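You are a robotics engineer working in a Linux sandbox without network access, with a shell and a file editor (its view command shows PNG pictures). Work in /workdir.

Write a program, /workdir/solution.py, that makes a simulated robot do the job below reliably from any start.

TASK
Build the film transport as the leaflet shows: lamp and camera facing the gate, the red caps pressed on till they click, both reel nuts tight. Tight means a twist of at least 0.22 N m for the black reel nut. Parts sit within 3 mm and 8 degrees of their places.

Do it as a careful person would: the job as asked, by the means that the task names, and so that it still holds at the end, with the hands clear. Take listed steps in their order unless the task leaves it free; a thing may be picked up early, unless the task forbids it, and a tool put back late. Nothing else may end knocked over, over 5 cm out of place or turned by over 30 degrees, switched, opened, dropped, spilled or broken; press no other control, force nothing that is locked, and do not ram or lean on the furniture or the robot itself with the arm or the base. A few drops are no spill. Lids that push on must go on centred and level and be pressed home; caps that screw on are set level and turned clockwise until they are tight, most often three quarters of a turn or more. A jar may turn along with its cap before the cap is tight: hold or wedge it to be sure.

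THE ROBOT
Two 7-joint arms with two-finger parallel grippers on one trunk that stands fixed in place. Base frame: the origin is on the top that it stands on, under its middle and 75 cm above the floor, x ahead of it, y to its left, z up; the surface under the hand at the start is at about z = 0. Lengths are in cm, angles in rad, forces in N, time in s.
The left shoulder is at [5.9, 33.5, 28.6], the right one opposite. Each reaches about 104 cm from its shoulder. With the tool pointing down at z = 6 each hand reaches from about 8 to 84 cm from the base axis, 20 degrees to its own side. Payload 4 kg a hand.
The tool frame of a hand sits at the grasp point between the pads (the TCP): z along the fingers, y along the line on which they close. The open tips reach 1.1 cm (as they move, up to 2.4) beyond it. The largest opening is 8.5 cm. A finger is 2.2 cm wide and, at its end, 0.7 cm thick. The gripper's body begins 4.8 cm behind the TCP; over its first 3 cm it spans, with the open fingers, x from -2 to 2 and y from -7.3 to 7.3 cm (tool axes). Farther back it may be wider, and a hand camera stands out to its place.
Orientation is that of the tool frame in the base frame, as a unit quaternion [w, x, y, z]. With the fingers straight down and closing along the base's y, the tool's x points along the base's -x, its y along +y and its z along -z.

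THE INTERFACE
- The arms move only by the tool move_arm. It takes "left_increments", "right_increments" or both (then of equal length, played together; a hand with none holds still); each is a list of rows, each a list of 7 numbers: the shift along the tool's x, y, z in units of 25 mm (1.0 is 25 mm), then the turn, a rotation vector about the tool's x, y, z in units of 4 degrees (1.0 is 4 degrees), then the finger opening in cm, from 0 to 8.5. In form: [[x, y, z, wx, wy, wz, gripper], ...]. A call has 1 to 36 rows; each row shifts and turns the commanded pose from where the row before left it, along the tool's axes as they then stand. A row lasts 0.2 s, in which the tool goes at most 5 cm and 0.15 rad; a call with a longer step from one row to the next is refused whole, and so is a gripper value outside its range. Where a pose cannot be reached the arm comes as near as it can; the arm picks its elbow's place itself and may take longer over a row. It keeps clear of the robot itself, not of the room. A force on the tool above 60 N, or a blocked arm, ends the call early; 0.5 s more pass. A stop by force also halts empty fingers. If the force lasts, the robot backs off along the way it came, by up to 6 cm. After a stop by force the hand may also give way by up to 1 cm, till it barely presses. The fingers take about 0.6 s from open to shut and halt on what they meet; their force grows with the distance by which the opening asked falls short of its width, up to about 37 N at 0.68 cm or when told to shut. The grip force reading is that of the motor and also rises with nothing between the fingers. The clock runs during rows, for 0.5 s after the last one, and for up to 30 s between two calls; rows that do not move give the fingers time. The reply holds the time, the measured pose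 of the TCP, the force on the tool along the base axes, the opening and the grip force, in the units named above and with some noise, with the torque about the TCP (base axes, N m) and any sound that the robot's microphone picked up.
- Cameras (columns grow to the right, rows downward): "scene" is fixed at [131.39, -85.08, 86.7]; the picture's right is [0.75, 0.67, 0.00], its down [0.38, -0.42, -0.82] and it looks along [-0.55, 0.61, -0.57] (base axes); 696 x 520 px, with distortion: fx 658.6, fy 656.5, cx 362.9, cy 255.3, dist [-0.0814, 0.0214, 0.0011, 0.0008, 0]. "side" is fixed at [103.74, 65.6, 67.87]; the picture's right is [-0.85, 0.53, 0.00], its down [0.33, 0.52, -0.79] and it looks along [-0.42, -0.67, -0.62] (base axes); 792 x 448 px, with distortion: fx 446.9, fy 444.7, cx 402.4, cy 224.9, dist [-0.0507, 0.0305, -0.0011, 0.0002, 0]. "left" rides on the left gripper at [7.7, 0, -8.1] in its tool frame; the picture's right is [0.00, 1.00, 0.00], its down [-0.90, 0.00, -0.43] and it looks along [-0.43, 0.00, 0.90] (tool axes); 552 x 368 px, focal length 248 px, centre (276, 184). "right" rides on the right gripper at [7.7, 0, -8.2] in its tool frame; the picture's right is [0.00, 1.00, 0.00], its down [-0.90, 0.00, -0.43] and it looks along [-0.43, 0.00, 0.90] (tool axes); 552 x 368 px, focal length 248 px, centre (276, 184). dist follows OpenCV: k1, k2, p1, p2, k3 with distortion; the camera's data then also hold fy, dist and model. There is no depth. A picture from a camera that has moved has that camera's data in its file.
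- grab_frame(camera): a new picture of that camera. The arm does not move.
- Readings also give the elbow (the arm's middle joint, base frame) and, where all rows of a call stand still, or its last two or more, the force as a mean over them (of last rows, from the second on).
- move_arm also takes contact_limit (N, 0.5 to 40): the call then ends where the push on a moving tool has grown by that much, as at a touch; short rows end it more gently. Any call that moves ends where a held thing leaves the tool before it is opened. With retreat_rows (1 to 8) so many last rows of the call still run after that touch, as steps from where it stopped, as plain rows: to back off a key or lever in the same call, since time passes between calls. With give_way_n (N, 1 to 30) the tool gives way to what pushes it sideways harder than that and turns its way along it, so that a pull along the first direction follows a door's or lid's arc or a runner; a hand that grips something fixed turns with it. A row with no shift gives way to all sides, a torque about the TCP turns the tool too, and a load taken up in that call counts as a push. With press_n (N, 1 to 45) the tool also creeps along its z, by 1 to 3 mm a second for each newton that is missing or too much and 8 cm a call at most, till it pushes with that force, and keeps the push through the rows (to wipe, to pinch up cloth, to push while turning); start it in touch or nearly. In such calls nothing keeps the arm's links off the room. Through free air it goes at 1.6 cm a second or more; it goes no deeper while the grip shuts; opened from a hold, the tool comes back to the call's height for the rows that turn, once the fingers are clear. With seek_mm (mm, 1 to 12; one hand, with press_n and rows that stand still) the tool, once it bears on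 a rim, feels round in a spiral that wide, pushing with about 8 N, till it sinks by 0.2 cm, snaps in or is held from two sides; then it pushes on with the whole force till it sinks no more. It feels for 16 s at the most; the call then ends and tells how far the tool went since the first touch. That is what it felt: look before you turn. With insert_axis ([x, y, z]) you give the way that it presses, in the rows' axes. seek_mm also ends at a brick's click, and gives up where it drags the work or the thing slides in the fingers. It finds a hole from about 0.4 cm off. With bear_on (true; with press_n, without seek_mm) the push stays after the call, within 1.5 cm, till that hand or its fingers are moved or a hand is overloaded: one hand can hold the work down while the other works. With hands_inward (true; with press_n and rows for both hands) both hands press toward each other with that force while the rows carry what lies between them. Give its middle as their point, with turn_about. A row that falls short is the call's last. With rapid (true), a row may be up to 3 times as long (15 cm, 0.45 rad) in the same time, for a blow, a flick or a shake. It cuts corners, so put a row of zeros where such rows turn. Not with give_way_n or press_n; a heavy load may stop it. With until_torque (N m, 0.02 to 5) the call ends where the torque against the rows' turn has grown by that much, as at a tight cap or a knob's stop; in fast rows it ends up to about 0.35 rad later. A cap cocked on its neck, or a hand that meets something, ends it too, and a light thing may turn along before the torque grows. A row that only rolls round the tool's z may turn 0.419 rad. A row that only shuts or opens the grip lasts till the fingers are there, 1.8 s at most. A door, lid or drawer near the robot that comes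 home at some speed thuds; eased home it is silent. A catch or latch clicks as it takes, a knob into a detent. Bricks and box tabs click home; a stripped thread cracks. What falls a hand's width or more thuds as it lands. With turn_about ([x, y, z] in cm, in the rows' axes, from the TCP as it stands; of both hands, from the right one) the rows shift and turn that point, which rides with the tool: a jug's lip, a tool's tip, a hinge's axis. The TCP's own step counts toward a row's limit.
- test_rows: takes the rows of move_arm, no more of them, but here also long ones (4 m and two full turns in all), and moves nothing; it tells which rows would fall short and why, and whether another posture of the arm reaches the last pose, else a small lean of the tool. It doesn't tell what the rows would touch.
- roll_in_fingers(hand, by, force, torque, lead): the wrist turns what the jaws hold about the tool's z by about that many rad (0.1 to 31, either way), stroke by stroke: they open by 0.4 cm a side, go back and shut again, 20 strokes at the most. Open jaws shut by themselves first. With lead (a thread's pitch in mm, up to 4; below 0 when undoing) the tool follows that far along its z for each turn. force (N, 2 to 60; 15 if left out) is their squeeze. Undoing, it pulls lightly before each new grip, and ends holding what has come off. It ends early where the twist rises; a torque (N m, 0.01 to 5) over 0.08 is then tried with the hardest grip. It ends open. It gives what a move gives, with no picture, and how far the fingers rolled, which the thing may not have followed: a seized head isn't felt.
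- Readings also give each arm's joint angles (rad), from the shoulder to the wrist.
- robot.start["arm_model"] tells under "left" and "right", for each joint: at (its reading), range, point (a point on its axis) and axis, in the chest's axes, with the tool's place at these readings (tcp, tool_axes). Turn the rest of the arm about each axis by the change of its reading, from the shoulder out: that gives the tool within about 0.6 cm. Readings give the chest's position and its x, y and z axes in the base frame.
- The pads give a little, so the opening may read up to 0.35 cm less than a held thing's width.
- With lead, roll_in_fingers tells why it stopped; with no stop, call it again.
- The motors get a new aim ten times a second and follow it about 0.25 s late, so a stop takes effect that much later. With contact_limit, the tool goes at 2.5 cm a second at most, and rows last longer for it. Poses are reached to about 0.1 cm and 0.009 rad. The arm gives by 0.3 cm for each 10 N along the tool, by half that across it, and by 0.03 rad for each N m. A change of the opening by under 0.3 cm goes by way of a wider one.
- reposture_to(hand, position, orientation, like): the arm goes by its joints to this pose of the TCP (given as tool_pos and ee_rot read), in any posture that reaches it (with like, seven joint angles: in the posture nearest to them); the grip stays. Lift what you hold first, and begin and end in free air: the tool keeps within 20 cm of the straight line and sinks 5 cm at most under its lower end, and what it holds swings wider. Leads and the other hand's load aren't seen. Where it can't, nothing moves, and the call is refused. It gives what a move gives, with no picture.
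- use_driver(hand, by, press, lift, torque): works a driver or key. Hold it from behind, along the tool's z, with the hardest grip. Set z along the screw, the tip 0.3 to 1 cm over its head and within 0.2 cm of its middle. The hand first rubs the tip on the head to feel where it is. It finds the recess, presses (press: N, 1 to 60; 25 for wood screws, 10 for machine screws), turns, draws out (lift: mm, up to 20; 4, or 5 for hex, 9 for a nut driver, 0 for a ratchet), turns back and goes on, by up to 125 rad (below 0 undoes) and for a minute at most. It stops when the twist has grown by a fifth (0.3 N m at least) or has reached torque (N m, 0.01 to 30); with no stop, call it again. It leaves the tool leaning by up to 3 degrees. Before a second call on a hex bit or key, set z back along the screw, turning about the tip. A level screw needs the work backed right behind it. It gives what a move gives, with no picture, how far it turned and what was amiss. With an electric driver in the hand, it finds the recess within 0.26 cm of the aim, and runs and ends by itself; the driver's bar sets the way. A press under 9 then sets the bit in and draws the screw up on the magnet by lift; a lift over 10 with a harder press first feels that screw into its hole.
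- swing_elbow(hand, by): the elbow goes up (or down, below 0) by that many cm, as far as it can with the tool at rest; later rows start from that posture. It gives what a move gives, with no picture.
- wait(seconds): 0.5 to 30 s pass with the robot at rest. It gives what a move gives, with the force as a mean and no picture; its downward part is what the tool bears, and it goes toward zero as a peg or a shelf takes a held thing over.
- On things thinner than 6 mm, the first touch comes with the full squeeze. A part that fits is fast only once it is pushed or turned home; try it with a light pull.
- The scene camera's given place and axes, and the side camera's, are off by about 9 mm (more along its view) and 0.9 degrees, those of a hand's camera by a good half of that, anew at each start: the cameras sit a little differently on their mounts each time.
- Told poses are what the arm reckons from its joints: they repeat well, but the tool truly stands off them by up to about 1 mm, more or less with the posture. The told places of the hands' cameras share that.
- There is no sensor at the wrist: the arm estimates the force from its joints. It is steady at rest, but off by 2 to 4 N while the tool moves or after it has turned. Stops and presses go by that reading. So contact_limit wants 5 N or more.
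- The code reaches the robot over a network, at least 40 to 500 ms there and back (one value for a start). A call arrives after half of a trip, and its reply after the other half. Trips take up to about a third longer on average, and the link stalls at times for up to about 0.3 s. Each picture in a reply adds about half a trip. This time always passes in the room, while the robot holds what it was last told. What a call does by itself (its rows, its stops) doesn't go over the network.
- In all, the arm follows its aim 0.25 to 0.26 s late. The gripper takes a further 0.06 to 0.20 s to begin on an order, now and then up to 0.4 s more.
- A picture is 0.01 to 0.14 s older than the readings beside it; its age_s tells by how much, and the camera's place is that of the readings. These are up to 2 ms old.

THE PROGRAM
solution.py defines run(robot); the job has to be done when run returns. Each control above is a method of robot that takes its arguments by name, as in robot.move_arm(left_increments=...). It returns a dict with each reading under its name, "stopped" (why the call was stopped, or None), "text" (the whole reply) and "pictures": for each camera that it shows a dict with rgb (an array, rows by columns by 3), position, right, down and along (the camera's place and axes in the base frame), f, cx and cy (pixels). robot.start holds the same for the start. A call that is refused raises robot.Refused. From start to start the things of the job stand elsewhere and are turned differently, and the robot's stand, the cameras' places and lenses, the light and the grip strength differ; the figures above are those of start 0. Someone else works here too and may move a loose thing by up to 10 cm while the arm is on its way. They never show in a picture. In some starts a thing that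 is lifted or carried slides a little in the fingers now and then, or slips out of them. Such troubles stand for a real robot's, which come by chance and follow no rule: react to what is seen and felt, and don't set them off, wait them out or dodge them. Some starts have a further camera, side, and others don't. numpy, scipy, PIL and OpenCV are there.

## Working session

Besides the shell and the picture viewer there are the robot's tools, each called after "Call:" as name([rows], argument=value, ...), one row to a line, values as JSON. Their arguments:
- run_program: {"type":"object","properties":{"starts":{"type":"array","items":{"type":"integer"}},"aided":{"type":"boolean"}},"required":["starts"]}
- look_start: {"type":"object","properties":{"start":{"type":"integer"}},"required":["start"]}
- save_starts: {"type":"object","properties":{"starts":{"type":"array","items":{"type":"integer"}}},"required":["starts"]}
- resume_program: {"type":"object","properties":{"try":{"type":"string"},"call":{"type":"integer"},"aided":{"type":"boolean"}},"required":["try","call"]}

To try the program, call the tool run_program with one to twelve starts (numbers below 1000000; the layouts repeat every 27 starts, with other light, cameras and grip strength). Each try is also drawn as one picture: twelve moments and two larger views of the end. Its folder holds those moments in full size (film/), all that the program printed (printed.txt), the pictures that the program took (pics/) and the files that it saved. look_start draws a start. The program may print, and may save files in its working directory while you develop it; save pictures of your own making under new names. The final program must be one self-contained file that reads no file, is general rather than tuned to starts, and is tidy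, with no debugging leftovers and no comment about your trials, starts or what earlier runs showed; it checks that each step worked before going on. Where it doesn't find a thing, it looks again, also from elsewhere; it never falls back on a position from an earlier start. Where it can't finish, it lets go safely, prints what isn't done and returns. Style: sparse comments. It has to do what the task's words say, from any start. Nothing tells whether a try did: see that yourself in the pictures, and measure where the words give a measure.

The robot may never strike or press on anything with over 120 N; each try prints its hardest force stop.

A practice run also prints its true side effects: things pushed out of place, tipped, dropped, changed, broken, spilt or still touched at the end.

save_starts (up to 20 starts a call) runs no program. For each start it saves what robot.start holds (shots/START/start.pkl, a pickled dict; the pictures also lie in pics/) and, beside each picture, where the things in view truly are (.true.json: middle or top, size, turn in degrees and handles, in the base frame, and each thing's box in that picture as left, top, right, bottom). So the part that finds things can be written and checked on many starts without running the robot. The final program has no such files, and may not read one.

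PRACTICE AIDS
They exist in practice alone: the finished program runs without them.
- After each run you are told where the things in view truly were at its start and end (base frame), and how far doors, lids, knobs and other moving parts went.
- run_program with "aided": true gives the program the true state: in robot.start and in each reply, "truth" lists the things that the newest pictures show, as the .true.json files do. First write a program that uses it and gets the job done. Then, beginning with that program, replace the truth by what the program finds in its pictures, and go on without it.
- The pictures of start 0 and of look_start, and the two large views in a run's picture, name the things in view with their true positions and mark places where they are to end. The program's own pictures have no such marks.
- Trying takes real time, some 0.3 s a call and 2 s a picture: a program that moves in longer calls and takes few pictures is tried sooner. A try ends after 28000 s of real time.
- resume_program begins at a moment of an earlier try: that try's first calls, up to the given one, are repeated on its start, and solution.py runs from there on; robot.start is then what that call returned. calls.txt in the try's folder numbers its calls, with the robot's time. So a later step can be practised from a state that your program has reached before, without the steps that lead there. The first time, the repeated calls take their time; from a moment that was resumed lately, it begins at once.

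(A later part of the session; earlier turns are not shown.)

```bash
cd /workdir && cat build.sh && wc -l src/* && cat xtrace.py
```

```text
#!/bin/bash
# ./build.sh final -> stripped program; ./build.sh xtrace.py -> dev build
cd /workdir
if [ "$1" = final ]; then
  python3 - <<'P'
import glob,re
s='\n\n\n'.join(open(f).read().strip('\n') for f in sorted(glob.glob('src/*.py')))+'\n'
s=re.sub(r'(?m)^ *trace\(.*\n','',s); assert 'trace' not in s
open('solution.py','w').write(s)
P
else cat src/*.py "$@" > solution.py; fi
python3 -c "import ast;ast.parse(open('solution.py').read())"
  224 src/a_geometry.py
  143 src/b_model.py
  258 src/c_vision.py
  346 src/d_parts.py
  210 src/e_arm.py
  233 src/f_plan.py
  435 src/g_job.py
 1849 total


import os, pickle, time, re
np.set_printoptions(precision=2, suppress=True, linewidth=250, legacy="1.25") if np.__version__ >= "2" else np.set_printoptions(precision=2, suppress=True, linewidth=250)
_LOG, _ALL, _T0, _S = open("out.txt", "w"), open("all.txt", "w"), time.time(), {"t": 0, "n": 0, "truth": None, "pic": 0}
os.makedirs("dbg", exist_ok=True)
FAST, EXTRA = False, False
def _fast(job, nut, gripping):
    arm = job.arm; stroke = 5.2
    while nut.position[2] - nut.place.pose[2, 3] + THREAD_LENGTH > 0.2:
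        arm.go(gripping(wrap(lean_and_yaw(arm.aim[:3, :3])[1] - arm.bearing(nut.pose))))
        arm.play(arm.line(arm.aim, gripping(stroke / 2), arc=0.4)); arm.grip(0)
        arm.play(arm.line(arm.aim, gripping(-stroke / 2), arc=0.4)); arm.grip(5.1)
        nut.pose = shifted(nut.pose, -stroke / (2 * np.pi) * THREAD_PITCH * Z)
    arm.play(arm.line(arm.aim, gripping(0), arc=0.4))
def _near(kind, T):
    c = moved(T, Y * {CAMERA: 1.75, LAMP: .3}.get(kind, 0))
    d = [(np.linalg.norm(c - t["centre"]), c - t["centre"], t["tilt"], t["yaw"]) for t in _S["truth"] or [] if t["name"] == _NAMES.get(kind.name)]
    return min(d, key=lambda x: x[0])[1:] if d else ()
_NAMES = {"film gate": "film gate", "pressure plate": "pressure plate", "camera": "scanner camera", "lamp house": "lamp house", "brass spacer": "brass spacer", "white roller": "white guide roller", "green roller": "green cleaning roller", "sprocket": "film sprocket", "reel platter": "reel platter", "blue core": "blue film core", "yellow core": "yellow film core", "reel nut": "black reel nut"}
def _picture(self):
    r = self.robot.grab_frame(camera=self.name); _S["truth"] = r.get("truth"); _S["pic"] += 1
    _S.setdefault("widths", []).append((self.name, self.width, {k: v for k, v in r["pictures"][self.name].items() if k != "rgb"}, r.get("truth"))); pickle.dump(_S["widths"], open("widths.pkl", "wb"))
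    return r["pictures"][self.name]
Arm.picture = _picture
def trace(level, *a, arm=None, arguments=None, view=None, shape=None, T=None, guess=None, check=None, camera=None, deck=None, **k):
    if arm:
        _S["t"] = arm.reply["time_s"]
        extra = [l for l in arm.reply["text"].split("\n") if not l.startswith(("left_", "right_", "time_s", "chest", "left joints", "right joints"))]
        a += (arm.name[0], {k: len(v) if "incr" in k else v for k, v in arguments.items() if k not in ("insert_axis", "like", "orientation")}, arm.tool[:3, 3], "F", arm.read("force"), "w", arm.width, "J", arm.read("joint angles").round(1), " ".join(extra)[:260])
    if check: a += ("err", *_near(check.kind, check.pose)[:2], round(np.degrees(check.tilt)))
    if "held" in k: a += ("err", *_near(k["held"][0].kind, k["held"][1])[:2], round(np.degrees(angle(k["held"][1][:3, 2], Z))))
    if "fast" in k and FAST: _fast(*k["fast"])
    if "extra" in k:
        if not EXTRA: return
        k["extra"][0].call("roll_in_fingers", hand=k["extra"][0].name, by=2, force=30, torque=0.6, lead=1.25); a += (k["extra"][0].reply["text"][k["extra"][0].reply["text"].find("fingers rolled"):].replace("\n", "; "),)
    if "nut" in k and _S["truth"]: k["nut"][0].picture(); a += _near(NUT, k["nut"][1].pose)
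    if "bench" in k:
        b, p, pl = k["bench"]; pickle.dump((b.deck, [(q.kind.name, q.pose, q.place and PLACES.index(q.place)) for q in b.parts], b.parts.index(p), PLACES.index(pl)), open(f"dbg/bench{_S['pic']:03d}.pkl", "wb"))
    if camera: pickle.dump((camera.camera.mount, camera.camera.correction, camera.camera.gains, deck), open(f"cam_{camera.name}.pkl", "wb"))
    if view:
        n = 200; uv = view.project(T[:3, 3]); s = n / 3.2 / shape.size / view.scale(T[:3, 3]); M = np.array([[s, 0, n / 2 - s * uv[0]], [0, s, n / 2 - s * uv[1]]])
        im = cv2.warpAffine(view.rgb[..., ::-1], M, (n, n), flags=cv2.INTER_CUBIC); p, vis = shape.outline(moved(inverse(T), view.eye))
        for q in view.project(moved(T, p[vis])) * s + M[:, 2]: cv2.circle(im, (int(q[0] * 16), int(q[1] * 16)), 13, (255, 0, 255), -1, cv2.LINE_AA, 4)
        cv2.imwrite(f"dbg/{_S['pic']:03d}_{a[0][:2]}.png", im)
        pickle.dump((_S["pic"], [k.name for k in KINDS if k.shape is shape][0], T, guess), open(f"dbg/{_S['pic']:03d}_{a[0][:2]}.pkl", "wb"))
    line = re.sub(r" +", " ", f"[{_S['t']:.0f}|{(time.time() - _T0) / 60:.0f}m|p{_S['pic']}] " + " ".join(map(str, a))).replace("array", "")
    print(line, file=_ALL, flush=True)
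    if level < 2: print(line, file=_LOG, flush=True)
_START = int(re.search(r"start(\d+)", os.getcwd())[1]) if "start" in os.getcwd() else -1
_bear = Job.get_bearings
def _get_bearings(self):
    _bear(self); b = self.bench
    if HIDE and _START % 6 == 0:
        for k in (SPROCKET, CAP): b.parts.remove(b.loose(k)[0])
    if HIDE and _START % 6 == 1:
        p = b.loose(WHITE_ROLLER)[0]; b.parts.remove(p); b.suspects[p] = 0.3
Job.get_bearings = _get_bearings
HIDE = True
```

```bash
cd /workdir && cat src/g_job.py
```

```text
# ---------------------------------------------------------------- the job

DECK_VIEWS = (((54, 12, 15), 10), ((56, 2, 17), 70), ((58, 2, 20), 0), ((56, 2, 17), -80))
TABLE_VIEWS = ((63, 6, 20), (61, 22, 20), (61, 38, 20), (50, 23, 20), (50, 38, 20), (37, 33, 23), (37, 41, 23))
NUT_TORQUES = (0.34, 0.34, 0.34, 0.3, 0.26)
ATTEMPTS = 16


class Job:
    def __init__(self, robot):
        self.arms = [Arm(robot, "left", 1), Arm(robot, "right", -1)]
        self.bench = Bench(pose((57, 0, 0)))
        self.goal = self.arm.aim
        self.load = self.held = self.load_width = None
        self.setbacks = []

    # ---- getting about

    def raised(self, T):
        points = [fingers(4.0).skin, HAND_BODY.skin] + ([moved(self.held, self.load.shape.skin)] if self.load else [])
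        return shifted(T, max(TRAVEL_HEIGHT - moved(T, np.concatenate(points))[:, 2].min(), 0) * Z)

    def park(self):
        if np.linalg.norm(self.arm.aim - self.arm.home) > 1:
            self.travel(self.arm.home)

    def use(self, arm):
        if arm is not self.arm:
            self.park()
        self.arm = arm

    def reaches(self, arm, T):
        self.use(arm)
        return arm.reaches(T)

    def travel(self, goal):
        """Takes the working hand straight up, then over the parts and round the leaflet to above the goal."""
        arm, start, end = self.arm, self.raised(self.arm.aim), self.raised(goal)
        self.goal = goal
        if start[2, 3] > arm.aim[2, 3] + 0.3 and arm.go(start, step=2):
            raise Setback(f"the {arm.name} arm stopped: {arm.stopped}")
        if not self.load:
            arm.opening = OPEN
        ahead = [shifted(T, max(self.bench.deck[0, 3] - 1 - T[0, 3], 0) * X) for T in (start, end)]
        ahead = [T if np.isfinite(arm.strain(T)) else arm.over(T[:3, 3], arm.roll(T)) for T in ahead]
        for corners in ([start, end], [start, *ahead, end]):
            route = [start] + [self.raised(T) for a, b in zip(corners, corners[1:]) for T in arm.line(a, b, 4, 0.12)]
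            gaps = [leaflet_gap(self.bench, arm, T) for T in route]
            if min(gaps) >= min(3, gaps[0], gaps[-1]):
                break
        arm.follow(route)

    def lower(self, T, beyond=0.0, free=0.0):
        """Goes down to a pose, gently once it is lower than `free` above it. Returns how far short it ends."""
        arm = self.arm
        if free:
            arm.go(shifted(T, free * Z), step=1.5)
        elif arm.aim[2, 3] > T[2, 3] + 1:
            arm.go(shifted(T, (arm.aim[2, 3] - T[2, 3] - 0.6) * Z))
        if not arm.stopped:
            arm.go(shifted(T, -beyond * Z), step=0.3 if beyond else 0.5, contact_limit=7)
        return arm.tool[2, 3] - T[2, 3]

    # ---- looking

    def view_from(self, T):
        while leaflet_gap(self.bench, self.arm, T) < 2 and T[2, 3] < 32:
            T = shifted(T, X / 2 + Z)
        self.travel(T)
        return self.arm.look()

    def survey_side(self, offset=(0, 0, 0)):
        spots = np.add(TABLE_VIEWS, offset) * (1, self.arm.side, 1)
        return [self.view_from(hand_pose(spot, 0, -Y * rad(22))) for spot in spots]

    def calibrate(self):
        arm = self.arm
        for offset in ((0, 0, 0), (-3, 0, 4), (1, -4, 2)):
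            spots = [(np.add(at, offset) * (1, arm.side, 1), rad(yaw) * arm.side) for at, yaw in DECK_VIEWS]
            views = [self.view_from(arm.over(at, yaw - arm.bearing(pose(at)))) for at, yaw in spots]
            deck = arm.camera.calibrate(views)
            if deck is not None:
                trace(1, "calibrated", arm.name, deck[:2, 3], arm.camera.correction[:3, 3], camera=arm, deck=deck)
                self.bench = Bench(deck)
                return views
        raise Setback("the deck is not to be seen")

    def get_bearings(self):
        views = []
        for arm in self.arms:
            arm.unwind()
        for arm in self.arms:
            self.use(arm)
            views += self.calibrate() + self.survey_side()
        self.bench.search(views)

    def views_round(self, point, height):
        point = np.clip(point, (38, -50, height), (74, 46, height))
        self.use(min(self.arms, key=lambda arm: arm.strain(arm.over(point)) - arm.side * point[1] / 30
                     - 0.5 * (arm is self.arm)))
        bearing, rolls = self.arm.bearing(pose(point)), np.array([1.6, 0, -1.6])
        if self.arm.roll(self.arm.aim) < 0:
            rolls = -rolls
        spots = [point + rot(Z * (bearing + roll)) @ X * abs(roll) for roll in rolls]
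        return [self.view_from(self.arm.over(spot, roll)) for spot, roll in zip(spots, rolls)]

    def view_along(self, part):
        """A view of either end of a lying part."""
        poses = []
        for end, aside in itertools.product((-1, 1), rad((-55, 0, 55))):
            way = unit(end * part.pose[:3, 2] * (1, 1, 0))
            yaw = np.arctan2(way[1], way[0]) + aside
            poses.append(hand_pose(part.position * (1, 1, 0) + 16 * way - 7.7 * rot(Z * yaw) @ X + 13 * Z, yaw))
        arm, T = min(itertools.product(self.arms, poses), key=lambda option: option[0].strain(option[1])
                     + (option[0] is not self.arm) + 9 * (leaflet_gap(self.bench, *option) < 2))
        self.use(arm)
        return self.view_from(arm.over(T[:3, 3], np.clip(arm.roll(T), -2.8, 2.8)))

    def look_again(self):
        """Looks for the parts that are in doubt: close to where they were, then from higher up."""
        bench = self.bench
        while bench.gone:
            part = bench.gone.pop()
            for height in (13, 22):
                if bench.missing(part.kind):
                    views, known = self.views_round(part.position, height), list(bench.parts)
                    bench.search(views, part, *bench.gone)
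                    for found in set(bench.parts) - set(known):
                        found.studied = np.linalg.norm(found.position - part.position) < 6
                        found.confirmed = np.linalg.norm(found.position - part.position) < 0.5

    def look_for(self, kind):
        """Makes sure that a loose part of a kind is known: looks at what may be one, then all over the table."""
        bench = self.bench
        self.look_again()
        for arm in sorted(self.arms, key=lambda arm: arm is not self.arm):
            if not bench.loose(kind):
                bench.gone += filter(None, [bench.pop_suspect(kind) for _ in range(3)][::-1])
                self.look_again()
            if not bench.loose(kind):
                self.use(arm)
                views = self.survey_side(np.random.uniform((-4, -4, -3), (4, 11, 4)))
                bench.search(views + [self.view_from(arm.over(bench.deck[:3, 3] + 20 * Z))])
        if not bench.loose(kind):
            bench.least_quality[kind] = max(bench.least_quality[kind] - 0.02, 0.3)
            raise Setback(f"no {kind.name} is to be seen")

    def choose(self, place):
        """A loose part for a place, seen well enough to be gripped."""
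        for _ in range(4):
            self.look_for(place.kind)
            part = max(self.bench.loose(place.kind), key=lambda part: part.position[1] * place.pose[1, 3])
            if part.studied or (part.resting and part.tilt < 0.1 and len(part.views) > 1):
                if part.kind is CAP:
                    tell_ends(part, part.views if abs(part.pose[2, 2]) > 0.8 else [self.view_along(part)])
                return part
            self.bench.forget(part)
        raise Setback(f"the {place.kind.name} cannot be made out")

    def look_at_deck(self, *extra):
        view = self.arm.look()
        if self.load:
            self.follow_load(view)
            extra = [Body(self.load.shape, view.tool @ self.held)]
        self.bench.follow_deck(view, *extra)
        return view

    def follow_load(self, view):
        """Measures how the load sits in the fingers, where it may have slid and tipped."""
        shape, guess, axes = self.load.shape, view.tool @ self.held, view.tool[:3, :3]
        firm = springs((0.15, 0.06, 0.04), (0.004, 0.01, 0.02), axes)
        slack = springs((0.5, 0.06, 0.4), (0.004, 0.15, 0.02), axes)
        fits = [fit_shape([view], shape, guess, firm, (), (0.25, 0.15, 0.1))]
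        qualities = [Evidence([view], shape, fits[0]).quality]
        pivot = view.tool @ pose(1.6 * Z)
        tipped = pivot @ pose(rotation=rot(np.outer(rad(np.arange(-30, 31, 6)), Y))) @ inverse(pivot) @ guess
        slides = np.array([axes[:, 0] * x - Z * z for x in covering(0.9, 0.15) for z in np.arange(0, 1.3, 0.2)])
        starts, ranking = best_shifts([view], shape, tipped, slides)
        for start in starts[ranking[:3]]:
            T = fit_shape([view], shape, guess, slack, (), (0.2, 0.15, 0.1), start)
            slid = view.apart(T[:3, 3], fits[0][:3, 3]) > 0.15 or angle(T[:3, 2], fits[0][:3, 2]) > rad(7)
            fits.append(T)
            qualities.append(Evidence([view], shape, T).quality - (0.1 if slid else 1))
        trace(1, "in hand", np.round(qualities, 2), [difference(inverse(view.tool) @ T, self.held) * (1, 1, 1, 57, 57, 57) for T in (fits[0], fits[1 + np.argmax(qualities[1:])])], view=view, shape=shape, T=fits[np.argmax(qualities)], guess=guess)
        if max(qualities) > 0.2:
            seen, errors = inverse(view.tool) @ fits[np.argmax(qualities)], view.camera.close_errors
            if np.argmax(qualities) == 0:
                errors.append((seen - self.held)[:3, 3])
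            self.held = shifted(seen, -np.median(errors or [0], 0))
        trace(1, "held", held=(self.load, view.tool @ self.held, view.tool))

    # ---- handling

    def pick(self, transfer):
        """Takes a part. Returns False if a last look shows that the plan no longer holds."""
        self.use(transfer.arm)
        arm, bench, part, planned = self.arm, self.bench, transfer.part, transfer.part.position
        self.travel(part.pose @ transfer.likeness @ transfer.grasp)
        bench.follow(arm.look(), planned)
        T = part.pose @ transfer.likeness @ transfer.grasp
        trace(1, "pick", arm.name, part.kind.name, part.position, "cost", round(transfer.cost, 1), "lean", np.degrees([angle(U[:3, 2], -Z) for U in (T, transfer.goal @ transfer.grasp)]), check=part)
        if bench.gone or np.linalg.norm(part.position - planned) > 0.3:
            return False
        arm.opening = transfer.openings[0]
        if self.lower(T) > 0.3:
            bench.forget(part)
            raise Setback(f"the fingers met something over the {part.kind.name}")
        arm.grip(0)
        trace(1, "gripped", arm.width, transfer.width)
        if abs(arm.width - transfer.width) > 0.2:
            bench.forget(part)
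            arm.grip(transfer.openings[0])
            raise Setback(f"the fingers did not get the {part.kind.name}")
        bench.parts.remove(part)
        self.load, self.held = part, inverse(transfer.grasp)
        self.held[[0, 2], 3] = moved(inverse(arm.tool), part.position)[[0, 2]]
        self.load_width = arm.width
        return True

    def still_holds(self):
        return abs(self.arm.width - self.load_width) < 0.45

    def carry(self, goal):
        self.travel(goal @ inverse(self.held))
        if not self.still_holds():
            raise Setback(f"the {self.load.kind.name} slipped out")

    def release(self, opening):
        """Lets go of the load; until it is seen again, it counts as in doubt."""
        part, self.load = self.load, None
        part.pose = self.arm.tool @ self.held
        self.bench.gone.append(part)
        self.arm.grip(opening)

    def set_down(self, goal, opening):
        self.carry(goal)
        self.follow_load(self.arm.look())
        self.lower(goal @ inverse(self.held), 0.6)
        self.release(opening)

    def nudge(self, part, variety):
        """Pushes a part that cannot be gripped where it lies away from what hems it in."""
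        plan = plan_nudge(self.arms, self.bench, part, variety)
        self.bench.forget(part)
        if not plan:
            raise Setback(f"the {part.kind.name} cannot be gripped where it lies")
        arm, start, shift = plan
        trace(1, "nudge", part.kind.name, start[:3, 3], shift)
        self.use(arm)
        self.travel(start)
        arm.grip(0)
        if self.lower(start) > 0.3 or arm.go(shifted(start, shift), step=0.4, contact_limit=8):
            raise Setback(f"the fingers met something beside the {part.kind.name}")
        arm.go(shifted(arm.aim, -0.5 * unit(shift)))
        part.pose = shifted(part.pose, shift)

    def seat(self, place, T):
        """Lowers the load into its place, feeling for the opening if it snags. Tells whether it went home."""
        arm, play = self.arm, min(place.snag / 2, 0.7)
        arm.clicked = False
        short = self.lower(shifted(T, np.median(arm.misses, 0)), 0.5, place.entry + 0.9)
        trace(1, "lowered", round(short, 2), arm.tool[:2, 3] - T[:2, 3], np.median(arm.misses, 0)[:2])
        if place.kind is CAP:
            for force in (18, 28):
                if self.still_holds():
                    arm.feel_down(force)
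                    trace(1, "pressed", arm.tool[:3, 3] - T[:3, 3], arm.clicked)
                if arm.clicked:
                    return True
            return self.still_holds() and abs(arm.tool[2, 3] - T[2, 3]) < 0.2
        for _ in range(2):
            if short > play and self.still_holds():
                arm.feel_down(10)
                short, before = arm.tool[2, 3] - T[2, 3], short
                trace(1, "felt", arm.tool[:3, 3] - T[:3, 3])
                if short > before - 0.2:
                    break
        if short <= play:
            arm.misses.append(np.clip((arm.tool - T)[:3, 3] * (1, 1, 0), -0.25, 0.25))
        return short <= play

    def insert(self, place, transfer):
        arm, bench, part = self.arm, self.bench, self.load
        goal = inverse(bench.deck) @ transfer.goal
        for _ in range(3):
            self.carry(bench.deck @ goal)
            self.look_at_deck()
            if self.seat(place, bench.deck @ goal @ inverse(self.held)) or not self.still_holds():
                break
        else:
            raise Setback(f"the {place.name} does not go home")
        self.release(transfer.openings[1])
        self.travel(arm.aim)
        if not self.shows_fitted(place, goal):
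            raise Setback(f"the {place.name} is not where it belongs")
        bench.gone.remove(part)
        bench.parts.append(part)
        part.pose, part.place = bench.deck @ goal, place

    def shows_fitted(self, place, goal):
        """Whether a part is seen at its place, from here or else from around it."""
        bench, shape = self.bench, place.kind.shape
        for roll in (None, 0.9, -0.9):
            if roll:
                self.travel(self.arm.over(np.r_[(bench.deck @ goal)[:2, 3], 15], roll))
            view = self.look_at_deck(Body(shape, bench.deck @ goal))
            bodies = bench.bodies(bench.at(place))
            seated = Evidence([view], shape, bench.deck @ goal, bodies)
            perched = Evidence([view], shape, shifted(bench.deck @ goal, place.snag * Z), bodies)
            trace(1, "fitted?", round(seated.quality, 2), round(perched.quality, 2), round(seated.colour, 2), view=view, shape=shape, T=bench.deck @ goal)
            if seated.present and seated.quality > max(0.2, perched.quality - 0.08):
                return True
        return False

    def fit(self, place, goes):
        """One more go at a place. It may only get the part readier for the next."""
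        part, variety = self.choose(place), 0.7 * len(self.setbacks)
        trace(2, "plan", bench=(self.bench, part, place))
        transfer, fits = plan_step(self.arms, self.bench, part, place, fair_cost=17 + 3 * goes,
                                   reaches=self.reaches, variety=variety)
        if not transfer:
            self.nudge(part, variety)
        elif self.pick(transfer):
            if fits:
                self.insert(place, transfer)
            else:
                trace(1, "rearrange", transfer.part.kind.name, transfer.goal[:3, 3], transfer.goal[:3, 2], round(transfer.cost))
                self.set_down(transfer.goal, transfer.openings[1])

    def stand_over(self, part, height):
        """Brings the nearer hand upright over a fitted part. Returns the pose that is this high above the part."""
        self.use(self.arms[int(part.place.pose[1, 3] < 0)])
        yaw = self.arm.bearing(part.pose)
        self.travel(hand_pose(part.position + height * Z, yaw))
        self.look_at_deck()
        return hand_pose(part.position + height * Z, yaw)

    def press_home(self, cap):
        """Presses a cap that has not clicked yet with the shut fingertips."""
        T = self.stand_over(cap, CAP.shape.solids[0].half[2] + tip_reach(0))
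        arm = self.arm
        arm.clicked = False
        arm.grip(0)
        self.lower(T, 0.5)
        arm.press(22)
        home = arm.clicked or abs(arm.tool[2, 3] - T[2, 3]) < 0.1
        trace(1, "pressed home", arm.clicked, arm.tool[:3, 3] - T[:3, 3])
        self.travel(T)
        if not home:
            self.bench.forget(cap)
            raise Setback(f"the {cap.place.name} does not click")

    def tighten(self, nut):
        """Runs a nut down its thread and turns it till the twist tells that it is tight."""
        width = 2 * NUT.holds[0][0].half[1]
        T = self.stand_over(nut, tip_reach(width) - 0.35)
        arm, place = self.arm, nut.place
        arm.opening = width + 1.6
        if self.lower(T) > 0.3:
            raise Setback(f"the fingers met something over the {place.name}")
        for torque in NUT_TORQUES:
            arm.call("roll_in_fingers", hand=arm.name, by=15, force=30, torque=torque, lead=10 * THREAD_PITCH)
            trace(1, "rolled", arm.reply["text"][arm.reply["text"].find("fingers rolled"):].replace("\n", "; "), round(arm.tool[2, 3] - T[2, 3], 2), arm.read("joint angles").round(1))
            tight = "rose to the torque" in arm.reply["text"]
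            arm.lift_elbow()
            if tight:
                break
        arm.aim = arm.tool
        self.travel(T)
        nut.pose = self.bench.deck @ shifted(place.pose, -THREAD_LENGTH * Z)
        if not (self.shows_fitted(place, inverse(self.bench.deck) @ nut.pose) and tight):
            raise Setback(f"the {place.name} is not tight")

    def fasten(self, part):
        if part.kind is NUT:
            self.tighten(part)
        elif part.kind is CAP and not self.arm.clicked:
            self.press_home(part)

    # ---- the whole

    def recover(self):
        """Leaves the working hand empty and clear after a setback."""
        arm = self.arm
        for attempt in range(4):
            try:
                if self.load and self.still_holds() and attempt < 2:
                    spot, _ = free_spots(self.bench, self.load, self.bench.deck[:3, 3] + 24 * arm.side * Y)[attempt]
                    goal = standing(self.load.kind, spot[:2], (arm.aim @ self.held)[:3, :3], MAT_TOP)
                    self.set_down(goal, arm.width + 2)
                elif self.load:
                    self.release(self.load_width + 1)
                elif attempt:
                    arm.unwind()
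                return self.travel(arm.aim)
            except Setback:
                arm.aim = arm.tool

    def attempt(self, step, *arguments):
        """Takes a step, and recovers if it fails. Tells whether it went without a setback."""
        try:
            step(*arguments)
            return True
        except Setback as setback:
            trace(0, "SETBACK", setback)
            self.setbacks.append(setback)
            self.arm.failures.append(self.goal)
            self.recover()
            return False

    def complete(self, place):
        self.setbacks = []
        for arm in self.arms:
            arm.failures = []
        for goes in range(ATTEMPTS):
            trace(1, "=====", place.name)
            if not self.bench.at(place):
                self.attempt(self.fit, place, goes)
            if self.bench.at(place) and self.attempt(self.fasten, self.bench.at(place)):
                return True
        return False


def run(robot):
    job, open_places = Job(robot), list(PLACES)
    if any(job.attempt(job.get_bearings) for _ in range(3)):
        while open_places and job.complete(open_places[0]):
            open_places.pop(0)
    if open_places:
        print("Not done:", ", ".join(place.name for place in open_places))
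        if job.setbacks:
            print("Last setback:", job.setbacks[-1])
    if not any(job.attempt(job.park) for _ in range(3)):
        print(f"Not done: taking the {job.arm.name} hand clear")
```

```bash
cd /workdir && cat src/d_parts.py
```

```text
# ---------------------------------------------------------------- finding the parts

HUES = {"red": (1, 12, 0.42), "orange": (22, 9, 0.5), "yellow": (48, 13, 0.45), "green": (126, 34, 0.27),
        "teal": (180, 15, 0.27), "blue": (220, 15, 0.28), "purple": (272, 25, 0.2)}
GREYS = {"black": (0.68, 0.48), "pale": (0.85, 1.2), "dull": (1.2, 0.85), "metal": (0.35, 0.55)}
STRIKING = (*HUES, "black")
TWINS = {WHITE_ROLLER: SPROCKET, SPROCKET: WHITE_ROLLER}
RESTING = springs((0.5, 0.5, 0.005), (0.001, 0.001, 0.3))
LOOSE = springs(0.5, 0.3)
SLIDING = springs((0.5, 0.5, 1e-4), (1e-5, 1e-5, 0.02))


def tint(colours, name):
    hue, saturation, value = np.moveaxis(colours, -1, 0)
    if name in GREYS:
        return ramp(saturation, 0.35, 0.25) * ramp(value, *GREYS[name])
    middle, width, least = HUES[name]
    return ramp(abs((hue - middle + 180) % 360 - 180), width + 3, width - 3) * ramp(saturation - least, -0.06, 0.06)


def edge_matches(view, shape, T, reach, blockers):
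    """The shape's edge points that a view shows, how their shift tells in it, their offsets and weights."""
    points, shown = shape.outline(moved(inverse(T), view.eye))
    points = moved(T, points)
    shown[shown] = view.shows(points[shown], blockers)
    uv, normals = view.across(points[shown], turned(T, shape.tangents[shown]))
    return (points[shown], view.pull(points[shown], normals), *nearest_peaks(view.edge_strength, uv, normals, reach))


def in_the_way(bodies, view, shape, T):
    return [body for body in bodies if body.between(view.eye, T[:3, 3], shape.size)]


def fit_shape(views, shape, guess, stiffness, bodies=(), reaches=(0.4, 0.3, 0.2, 0.15), start=None):
    """The pose near the guess at which the shape's edges lie on those of the pictures."""
    T = guess if start is None else start
    blockers = [in_the_way(bodies, view, shape, guess) for view in views]
    for reach in reaches:
        found = [edge_matches(view, shape, T, max(2, reach * view.scale(T[:3, 3])), hiding)
                 for view, hiding in zip(views, blockers)]
        points, pulls, offsets, weights = (np.concatenate(a) for a in zip(*found))
        T = aligned(T, points, pulls, offsets, 0.15 * weights, 0.3 + 3 * reach, stiffness, guess)
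    return T


class Evidence:
    """What pictures say of a shape at a pose. `quality` runs from 0 to 1; `weight` tells rival poses apart."""

    def __init__(self, views, shape, T, bodies=()):
        shown, borne, tints = np.zeros(6), np.zeros(6), [[0]]
        for view in views:
            blockers, scale = in_the_way(bodies, view, shape, T), view.scale(T[:3, 3])
            points, g, offsets, weights = edge_matches(view, shape, T, max(2.5, 0.2 * scale), blockers)
            offsets = offsets - g @ robust_step(g, offsets, weights, 1, np.eye(3) / 0.05 ** 2, np.zeros(3))
            outward = g * np.sign(np.sum(g * (points - T[:3, 3]), 1))[:, None] @ views[0].pose[:3, :3]
            sector = np.round(np.arctan2(outward[:, 1], outward[:, 0]) / rad(60)).astype(int) % 6
            shown += np.bincount(sector, None, 6)
            borne += np.bincount(sector, np.sqrt(weights) * np.exp(-(offsets / (0.6 + 0.05 * scale)) ** 2), 6)
            for colour, spots in shape.patches:
                spots = moved(T, spots[~shape.hides(spots, moved(inverse(T), view.eye))])
                tints.append(tint(view.colours(spots[view.shows(spots, blockers)]), colour))
        self.colour = np.concatenate(tints).mean()
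        self.quality = np.exp(np.log((borne + 0.1) / (shown + 1)).mean()) * min(1, 0.2 + 2 * self.colour)
        if shape.patches[0][0] in HUES:
            self.quality += 0.2 * self.colour
        self.present = self.quality > 0.28 or (self.colour > 0.6 and shape.patches[0][0] in STRIKING)
        self.weight = borne.sum() - shown.sum() * (0.65 - 0.45 * self.colour)


def best_shifts(views, shape, poses, shifts):
    """Slides each pose by each shift over the pictures' edges; gives each pose at its best, and their ranking."""
    scores = np.zeros((len(poses), len(shifts)))
    centre = poses[:, :3, 3].mean(0)
    for view in views:
        field = blur(edge_field(view)[..., :2], 0.14 * view.scale(centre))
        slides = np.float32(view.project(centre + shifts) - view.project(centre))[:, None]
        points, shown = shape.outline((inverse(poses) @ np.r_[view.eye, 1])[:, :3])
        uv, normals = view.across(moved(poses, points), turned(poses, shape.tangents))
        colour, spots = shape.patches[0]
        tinted, spots = tint(view.colours(), colour), view.project(moved(poses, spots[::len(spots) // 40 + 1]))
        for i, keep in enumerate(shown):
            scores[i] += 3 * sample(tinted, np.float32(spots[i]) + slides).mean(1)
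            nx, ny = normals[i, keep].T
            found = sample(field, np.float32(uv[i, keep]) + slides).reshape(len(shifts), -1)
            scores[i] += found @ np.c_[nx * nx - ny * ny, 2 * nx * ny].ravel() / np.sqrt(keep.sum())
    return shifted(poses, shifts[scores.argmax(1)]), np.argsort(-scores.max(1))


def share_shown(view, kind, point, blockers):
    return view.shows(point + np.array([X, Y, -X, -Y, Z / 2, 0 * Z]) * kind.shape.size * 0.8, blockers).mean()


def rest_turns(kind):
    return [rot(rad(np.r_[rest, 0.0])) for rest in kind.rests]


def standing(kind, xy, rotation, level):
    return pose((*xy, level - (kind.shape.skin @ rotation[2]).min()), rotation)


@dataclass(eq=False)
class Part(Body):
    kind: Kind
    views: list
    resting: bool
    place: Place = None
    studied: bool = False
    confirmed: bool = False

    @property
    def tilt(self):
        return min(angle((self.pose @ likeness)[:3, 2], Z) for likeness in self.kind.likenesses)


def tell_ends(cap, views):
    """Turns a cap's pose over if need be; the end with the hole is dark in the middle."""
    facing = [unit(view.eye - cap.position) @ cap.pose[:3, 2] * share_shown(view, CAP, cap.position, ())
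              for view in views]
    best, ring = np.argmax(np.abs(facing)), CAP.shape.solids[0].ring(0.4)
    middle, rim = (views[best].colours(moved(cap.pose, radius * ring + np.sign(facing[best]) * 0.7 * Z))[:, 2]
                   for radius in (0.17, 0.6))
    shade = np.sort(middle)[:len(middle) // 2].mean() / np.median(rim)
    trace(1, "ends", round(facing[best], 2), round(shade, 2), view=views[best], shape=CAP.shape, T=cap.pose)
    if (shade < 0.82) == (facing[best] > 0):
        cap.pose = cap.pose @ pose(rotation=rot(np.pi * X))


class Bench:
    """What is known of the deck and of the parts around and on it.

    `gone` are parts whose last pose is in doubt. `suspects` are things that nearly passed for a part.
    """

    def __init__(self, deck):
        self.origin = self.deck = deck
        self.parts, self.gone, self.suspects = [], [], {}
        self.least_quality = dict.fromkeys(KINDS, 0.4)

    def ground(self, margin=0.0):
        return Body(Shape(TABLE, Solid(MAT.centre, MAT.half + margin * (X + Y)), step=50), self.origin)

    def fixtures(self):
        return [Body(shape, self.deck @ T) for shape, T in FIXTURES]

    def bodies(self, *but):
        return self.fixtures() + [part for part in self.parts if part not in but]

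    def loose(self, *kinds):
        return [part for part in self.parts if not part.place and part.kind in (kinds or KINDS)]

    def at(self, place):
        return next((part for part in self.parts if part.place is place), None)

    def forget(self, part):
        self.parts.remove(part)
        self.gone.append(part)

    def move_deck(self, deck):
        for part in self.parts:
            if part.place:
                part.pose = deck @ inverse(self.deck) @ part.pose
        self.deck = deck

    def level(self, points):
        local = moved(inverse(self.origin), points * (1, 1, 0) + 0.5 * Z)
        return np.select([DECK.distance(local) < 0, MAT.distance(local) < 0], [DECK_TOP, MAT_TOP], 0.0)

    def supports(self, kind, point):
        """The levels on which a part near a point may rest, each with the tilt that it would have there."""
        ways = rot(np.outer(np.arange(16) * np.pi / 8, Z)) @ self.origin[:3, 0]
        levels = self.level(point + ways * (kind.shape.size + 1))
        found = [(level, np.eye(3)) for level in set(levels)]
        if self.level(point) == DECK_TOP:
            found += [(DECK_TOP + height, np.eye(3)) for height in (-1, 1, 2, 3, 4)]
        falling = levels < np.roll(levels, 8)
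        downhill, off_corner = list(ways[::4][falling[::4]]), unit(ways[falling].sum(0))
        if falling.any() and all(angle(way, off_corner) > 0.3 for way in downhill):
            downhill.append(off_corner)
        for way, tilt in itertools.product(downhill, rad((11, 24, 37, 50))):
            found.append((self.level(point + way * (kind.shape.size + 1)), rot(np.cross(Z, way) * tilt)))
        return found

    def settle(self, kind, T):
        """The pose flat on a level that T is close to, if there is one."""
        for likeness, rest in itertools.product(kind.likenesses, rest_turns(kind)):
            up = likeness[:3, :3] @ rest[2]
            if kind.round:
                up = np.r_[unit(T[2, :2]) * np.linalg.norm(up[:2]), up[2]]
            tilt = swing(T[:3, :3] @ up, Z)
            for level in (0, MAT_TOP, DECK_TOP):
                flat = standing(kind, T[:2, 3], rot(tilt) @ T[:3, :3], level)
                if np.linalg.norm(tilt) < 0.04 + 0.16 / kind.shape.size and abs(flat[2, 3] - T[2, 3]) < 0.28:
                    return flat

    def refine(self, kind, T, views, bodies):
        T = fit_shape(views, kind.shape, T, LOOSE, bodies)
        flat = self.settle(kind, T)
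        T = fit_shape(views, kind.shape, *((T, LOOSE) if flat is None else (flat, RESTING)), bodies, (0.2, 0.15))
        return Part(kind.shape, T, kind, views, flat is not None)

    def likely_poses(self, kind, point, views):
        """Rough poses near a point: the best of all, and the best for each way that the part can lie."""
        poses, ways = [], []
        for (level, tilt), (way, rest) in itertools.product(self.supports(kind, point), enumerate(rest_turns(kind))):
            yaws = [0] if kind.round and abs(rest[2, 2]) > 0.99 else rad(np.arange(0, 360, 15))
            for yaw in yaws:
                T = standing(kind, point[:2], tilt @ rot(Z * yaw) @ rest, level)
                poses.append(shifted(T, -turned(T, kind.shape.solids[0].centre) * (1, 1, 0)))
                ways.append(way)
        shifts = np.array(list(itertools.product(covering(1.5, 0.3), covering(1.5, 0.3), [0])))
        poses, ranking = best_shifts(views, kind.shape, np.array(poses), shifts)
        leaders = [ranking[np.array(ways)[ranking] == way][:4 if way == 0 else 2] for way in set(ways)]
        return poses[np.union1d(ranking[:4 if kind.round else 10], np.concatenate(leaders))]

    def locate(self, kind, point, views, bodies):
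        """The likeliest part of this kind near a point, and the evidence for it."""
        worth = [share_shown(view, kind, point, bodies[:2]) ** 3 * view.scale(point) * unit(view.eye - point)[2]
                 for view in views]
        views = [views[i] for i in np.argsort(worth)[::-1][:4] if worth[i] > 0.2 * max(worth)]
        if not views:
            return None
        ground = self.ground()

        def examine(T):
            part = self.refine(kind, T, views, bodies)
            return part, Evidence(views, kind.shape, part.pose, bodies)

        def merit(found):
            sunk = -ground.distance(moved(found[0].pose, kind.shape.skin)).min()
            return found[1].weight - 6 * ramp(sunk, 0.15, 0.4)

        best = max(map(examine, self.likely_poses(kind, point, views[:3])), key=merit)
        return max(best, examine(best[0].pose), key=merit)

    def missing(self, kind):
        return kind.count - sum(part.kind is kind for part in self.parts)

    def cues(self, views, kinds):
        """A grid over the table, and for each kind a map of where the pictures hint at it."""
        grid = np.stack(np.meshgrid(np.arange(22, 86, 0.25), np.arange(-66, 62, 0.25), [0], indexing="ij"), -1)[:, :, 0]
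        local = moved(inverse(self.origin), grid) - Z
        on_table = (TABLE.distance(local) < 0.5) & (LABEL.distance(local) > 0)
        grid[..., 2] = self.level(grid) + 1.3
        total, cues = np.zeros(on_table.shape), {kind: np.zeros(on_table.shape) for kind in kinds}
        for view in views:
            shown = on_table & view.shows(grid) & (unit(view.eye - grid)[..., 2] > 0.5)
            shown[shown] = view.shows(grid[shown], self.fixtures()[:2])
            weight = unit(view.eye - grid[shown])[:, 2] ** 8
            colours, field = view.colours(grid[shown]), sample(blur(edge_field(view), 5), view.project(grid[shown]))
            curved = 4 * (field[:, 2] - np.linalg.norm(field[:, :2], axis=1))
            total[shown] += weight
            for kind in kinds:
                cues[kind][shown] += weight * (tint(colours, kind.colour) if kind.colour in STRIKING else curved)
        return grid, {kind: cue / (total + 1e-6) for kind, cue in cues.items()}

    def search(self, views, *former):
        """Adds the missing parts that these views show, trying also where some were before."""
        grid, cues = self.cues(views, [kind for kind in KINDS if self.missing(kind)])
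        for kind, cue in cues.items():
            for body in self.bodies()[1:]:
                hinted = cue > 0.05
                cue[hinted] *= np.all([body.distance(grid[hinted] + z * Z) > 0.35 for z in (-1.1, 0, 1.5)], 0)
            cue = blur(cue, min(0.6 * kind.width, 2))
            found = [self.locate(kind, moved(part.pose, kind.shape.solids[0].centre), views, self.bodies())
                     for part in former if part.kind is kind]
            for _ in range(self.missing(kind) + (2 if kind.colour in HUES else 7)):
                if cue.max() < 0.12:
                    break
                point = grid[np.unravel_index(cue.argmax(), cue.shape)]
                cue[np.linalg.norm((grid - point)[..., :2], axis=-1) < 0.8 * kind.width] = 0
                found.append(self.locate(kind, point, views, self.bodies()))
                trace(2, "try", kind.name, point, found[-1] and (found[-1][0].position, round(found[-1][1].quality, 2), round(found[-1][1].colour, 2)))
            for part, evidence in sorted(filter(None, found), key=lambda f: -f[1].quality):
                if not (self.missing(kind) and evidence.quality > 0.2 and self.plausible(part)):
                    continue
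                if evidence.quality < self.least_quality[kind]:
                    self.suspects[part] = evidence.quality
                else:
                    self.parts.append(part)
                    trace(1, "found", kind.name, part.position, round(np.degrees(part.tilt)), round(evidence.quality, 2), part=part, evidence=evidence)

    def pop_suspect(self, kind):
        """Takes the likeliest suspect for a kind off the list, with the others at that spot."""
        suspects = [part for part in self.suspects if part.kind is kind and self.plausible(part)]
        best = max(suspects, key=self.suspects.get, default=None)
        for part in suspects:
            if np.linalg.norm(part.position - best.position) < 4:
                del self.suspects[part]
        return best

    def plausible(self, part):
        skin = moved(part.pose, part.shape.skin * 0.7)
        deck, leaflet, *_ = self.fixtures()
        solid = [Body(deck.shape, shifted(deck.pose, -Z)), leaflet] + self.parts
        if any((body.distance(skin) < 0).mean() > 0.1 + 0.1 * (body.shape is PLATTER.shape) for body in solid):
            return False
        for other in self.parts:
            apart = [view.apart(part.position, other.position) for view in part.views]
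            if other.kind is part.kind and np.median(apart) < 0.4 * part.kind.width:
                return False
        if part.kind in TWINS and self.missing(TWINS[part.kind]):
            return (Evidence(part.views, WHITE_ROLLER.shape, part.pose).colour > 0.33) == (part.kind is WHITE_ROLLER)
        return True

    def follow(self, view, point):
        """Checks the loose parts near a point against a new view, and forgets those that have gone."""
        for part in self.loose():
            others = self.bodies(part)
            if np.linalg.norm(part.position - point) > 16 or share_shown(view, part.kind, part.position, others) < 0.8:
                continue
            stiffness = RESTING if part.resting else springs((0.5, 0.5, 0.02), (0.01, 0.01, 0.03))
            T = fit_shape([view], part.shape, part.pose, stiffness, others)
            evidence = Evidence([view], part.shape, T, others)
            trace(2, "follow", part.kind.name, T[:3, 3] - part.position, round(evidence.quality, 2), round(evidence.colour, 2))
            if not (evidence.present or part.confirmed):
                self.forget(part)
                trace(1, "lost", part.kind.name, part.position, round(evidence.quality, 2), round(evidence.colour, 2))
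            elif evidence.quality > 0.3 and np.linalg.norm(part.position - point) < 7:
                part.pose = T

    def follow_deck(self, view, *others):
        """Finds the deck anew by its marks and the parts on it, for it may slide."""
        bodies = self.bodies()[2:] + list(others)
        fitted = [part for part in self.parts if part.place]
        for guess, coarse in ((self.deck, [0.45]), (None, [1.2, 0.9, 0.6, 0.4])):
            deck = guess = spot_deck(view) if guess is None else guess
            scale = min(view.scale(deck[:3, 3] + DECK_TOP * Z), 20)
            for reach in np.maximum(np.r_[coarse, 0.3, 0.2, 0.15, 0.1] * scale, 2):
                slide = deck @ inverse(self.deck)
                points, uv, normals, weights = deck_matches(view, deck, reach, bodies)
                points = moved(deck, points)
                offsets = np.sum((uv - view.project(points)) * normals, 1)
                found = [(points, view.pull(points, normals), offsets, weights)]
                for part in fitted:
                    blockers = in_the_way(self.bodies(part) + list(others), view, part.shape, part.pose)
                    *match, weights = edge_matches(view, part.shape, slide @ part.pose, reach, blockers)
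                    found.append((*match, 0.3 * weights))
                points, pulls, offsets, weights = (np.concatenate(a) for a in zip(*found))
                deck = aligned(deck, points, pulls, offsets, weights, reach / 3, SLIDING, guess)
            agreeing = (weights > 0.1) & (np.abs(offsets) < 1)
            trace(1, "deck", difference(deck, self.deck)[[0, 1, 5]] * (1, 1, 57), len(agreeing), round(agreeing.mean(), 2))
            if agreeing.sum() > max(20, 0.4 * len(agreeing)):
                self.move_deck(deck)
                break
```

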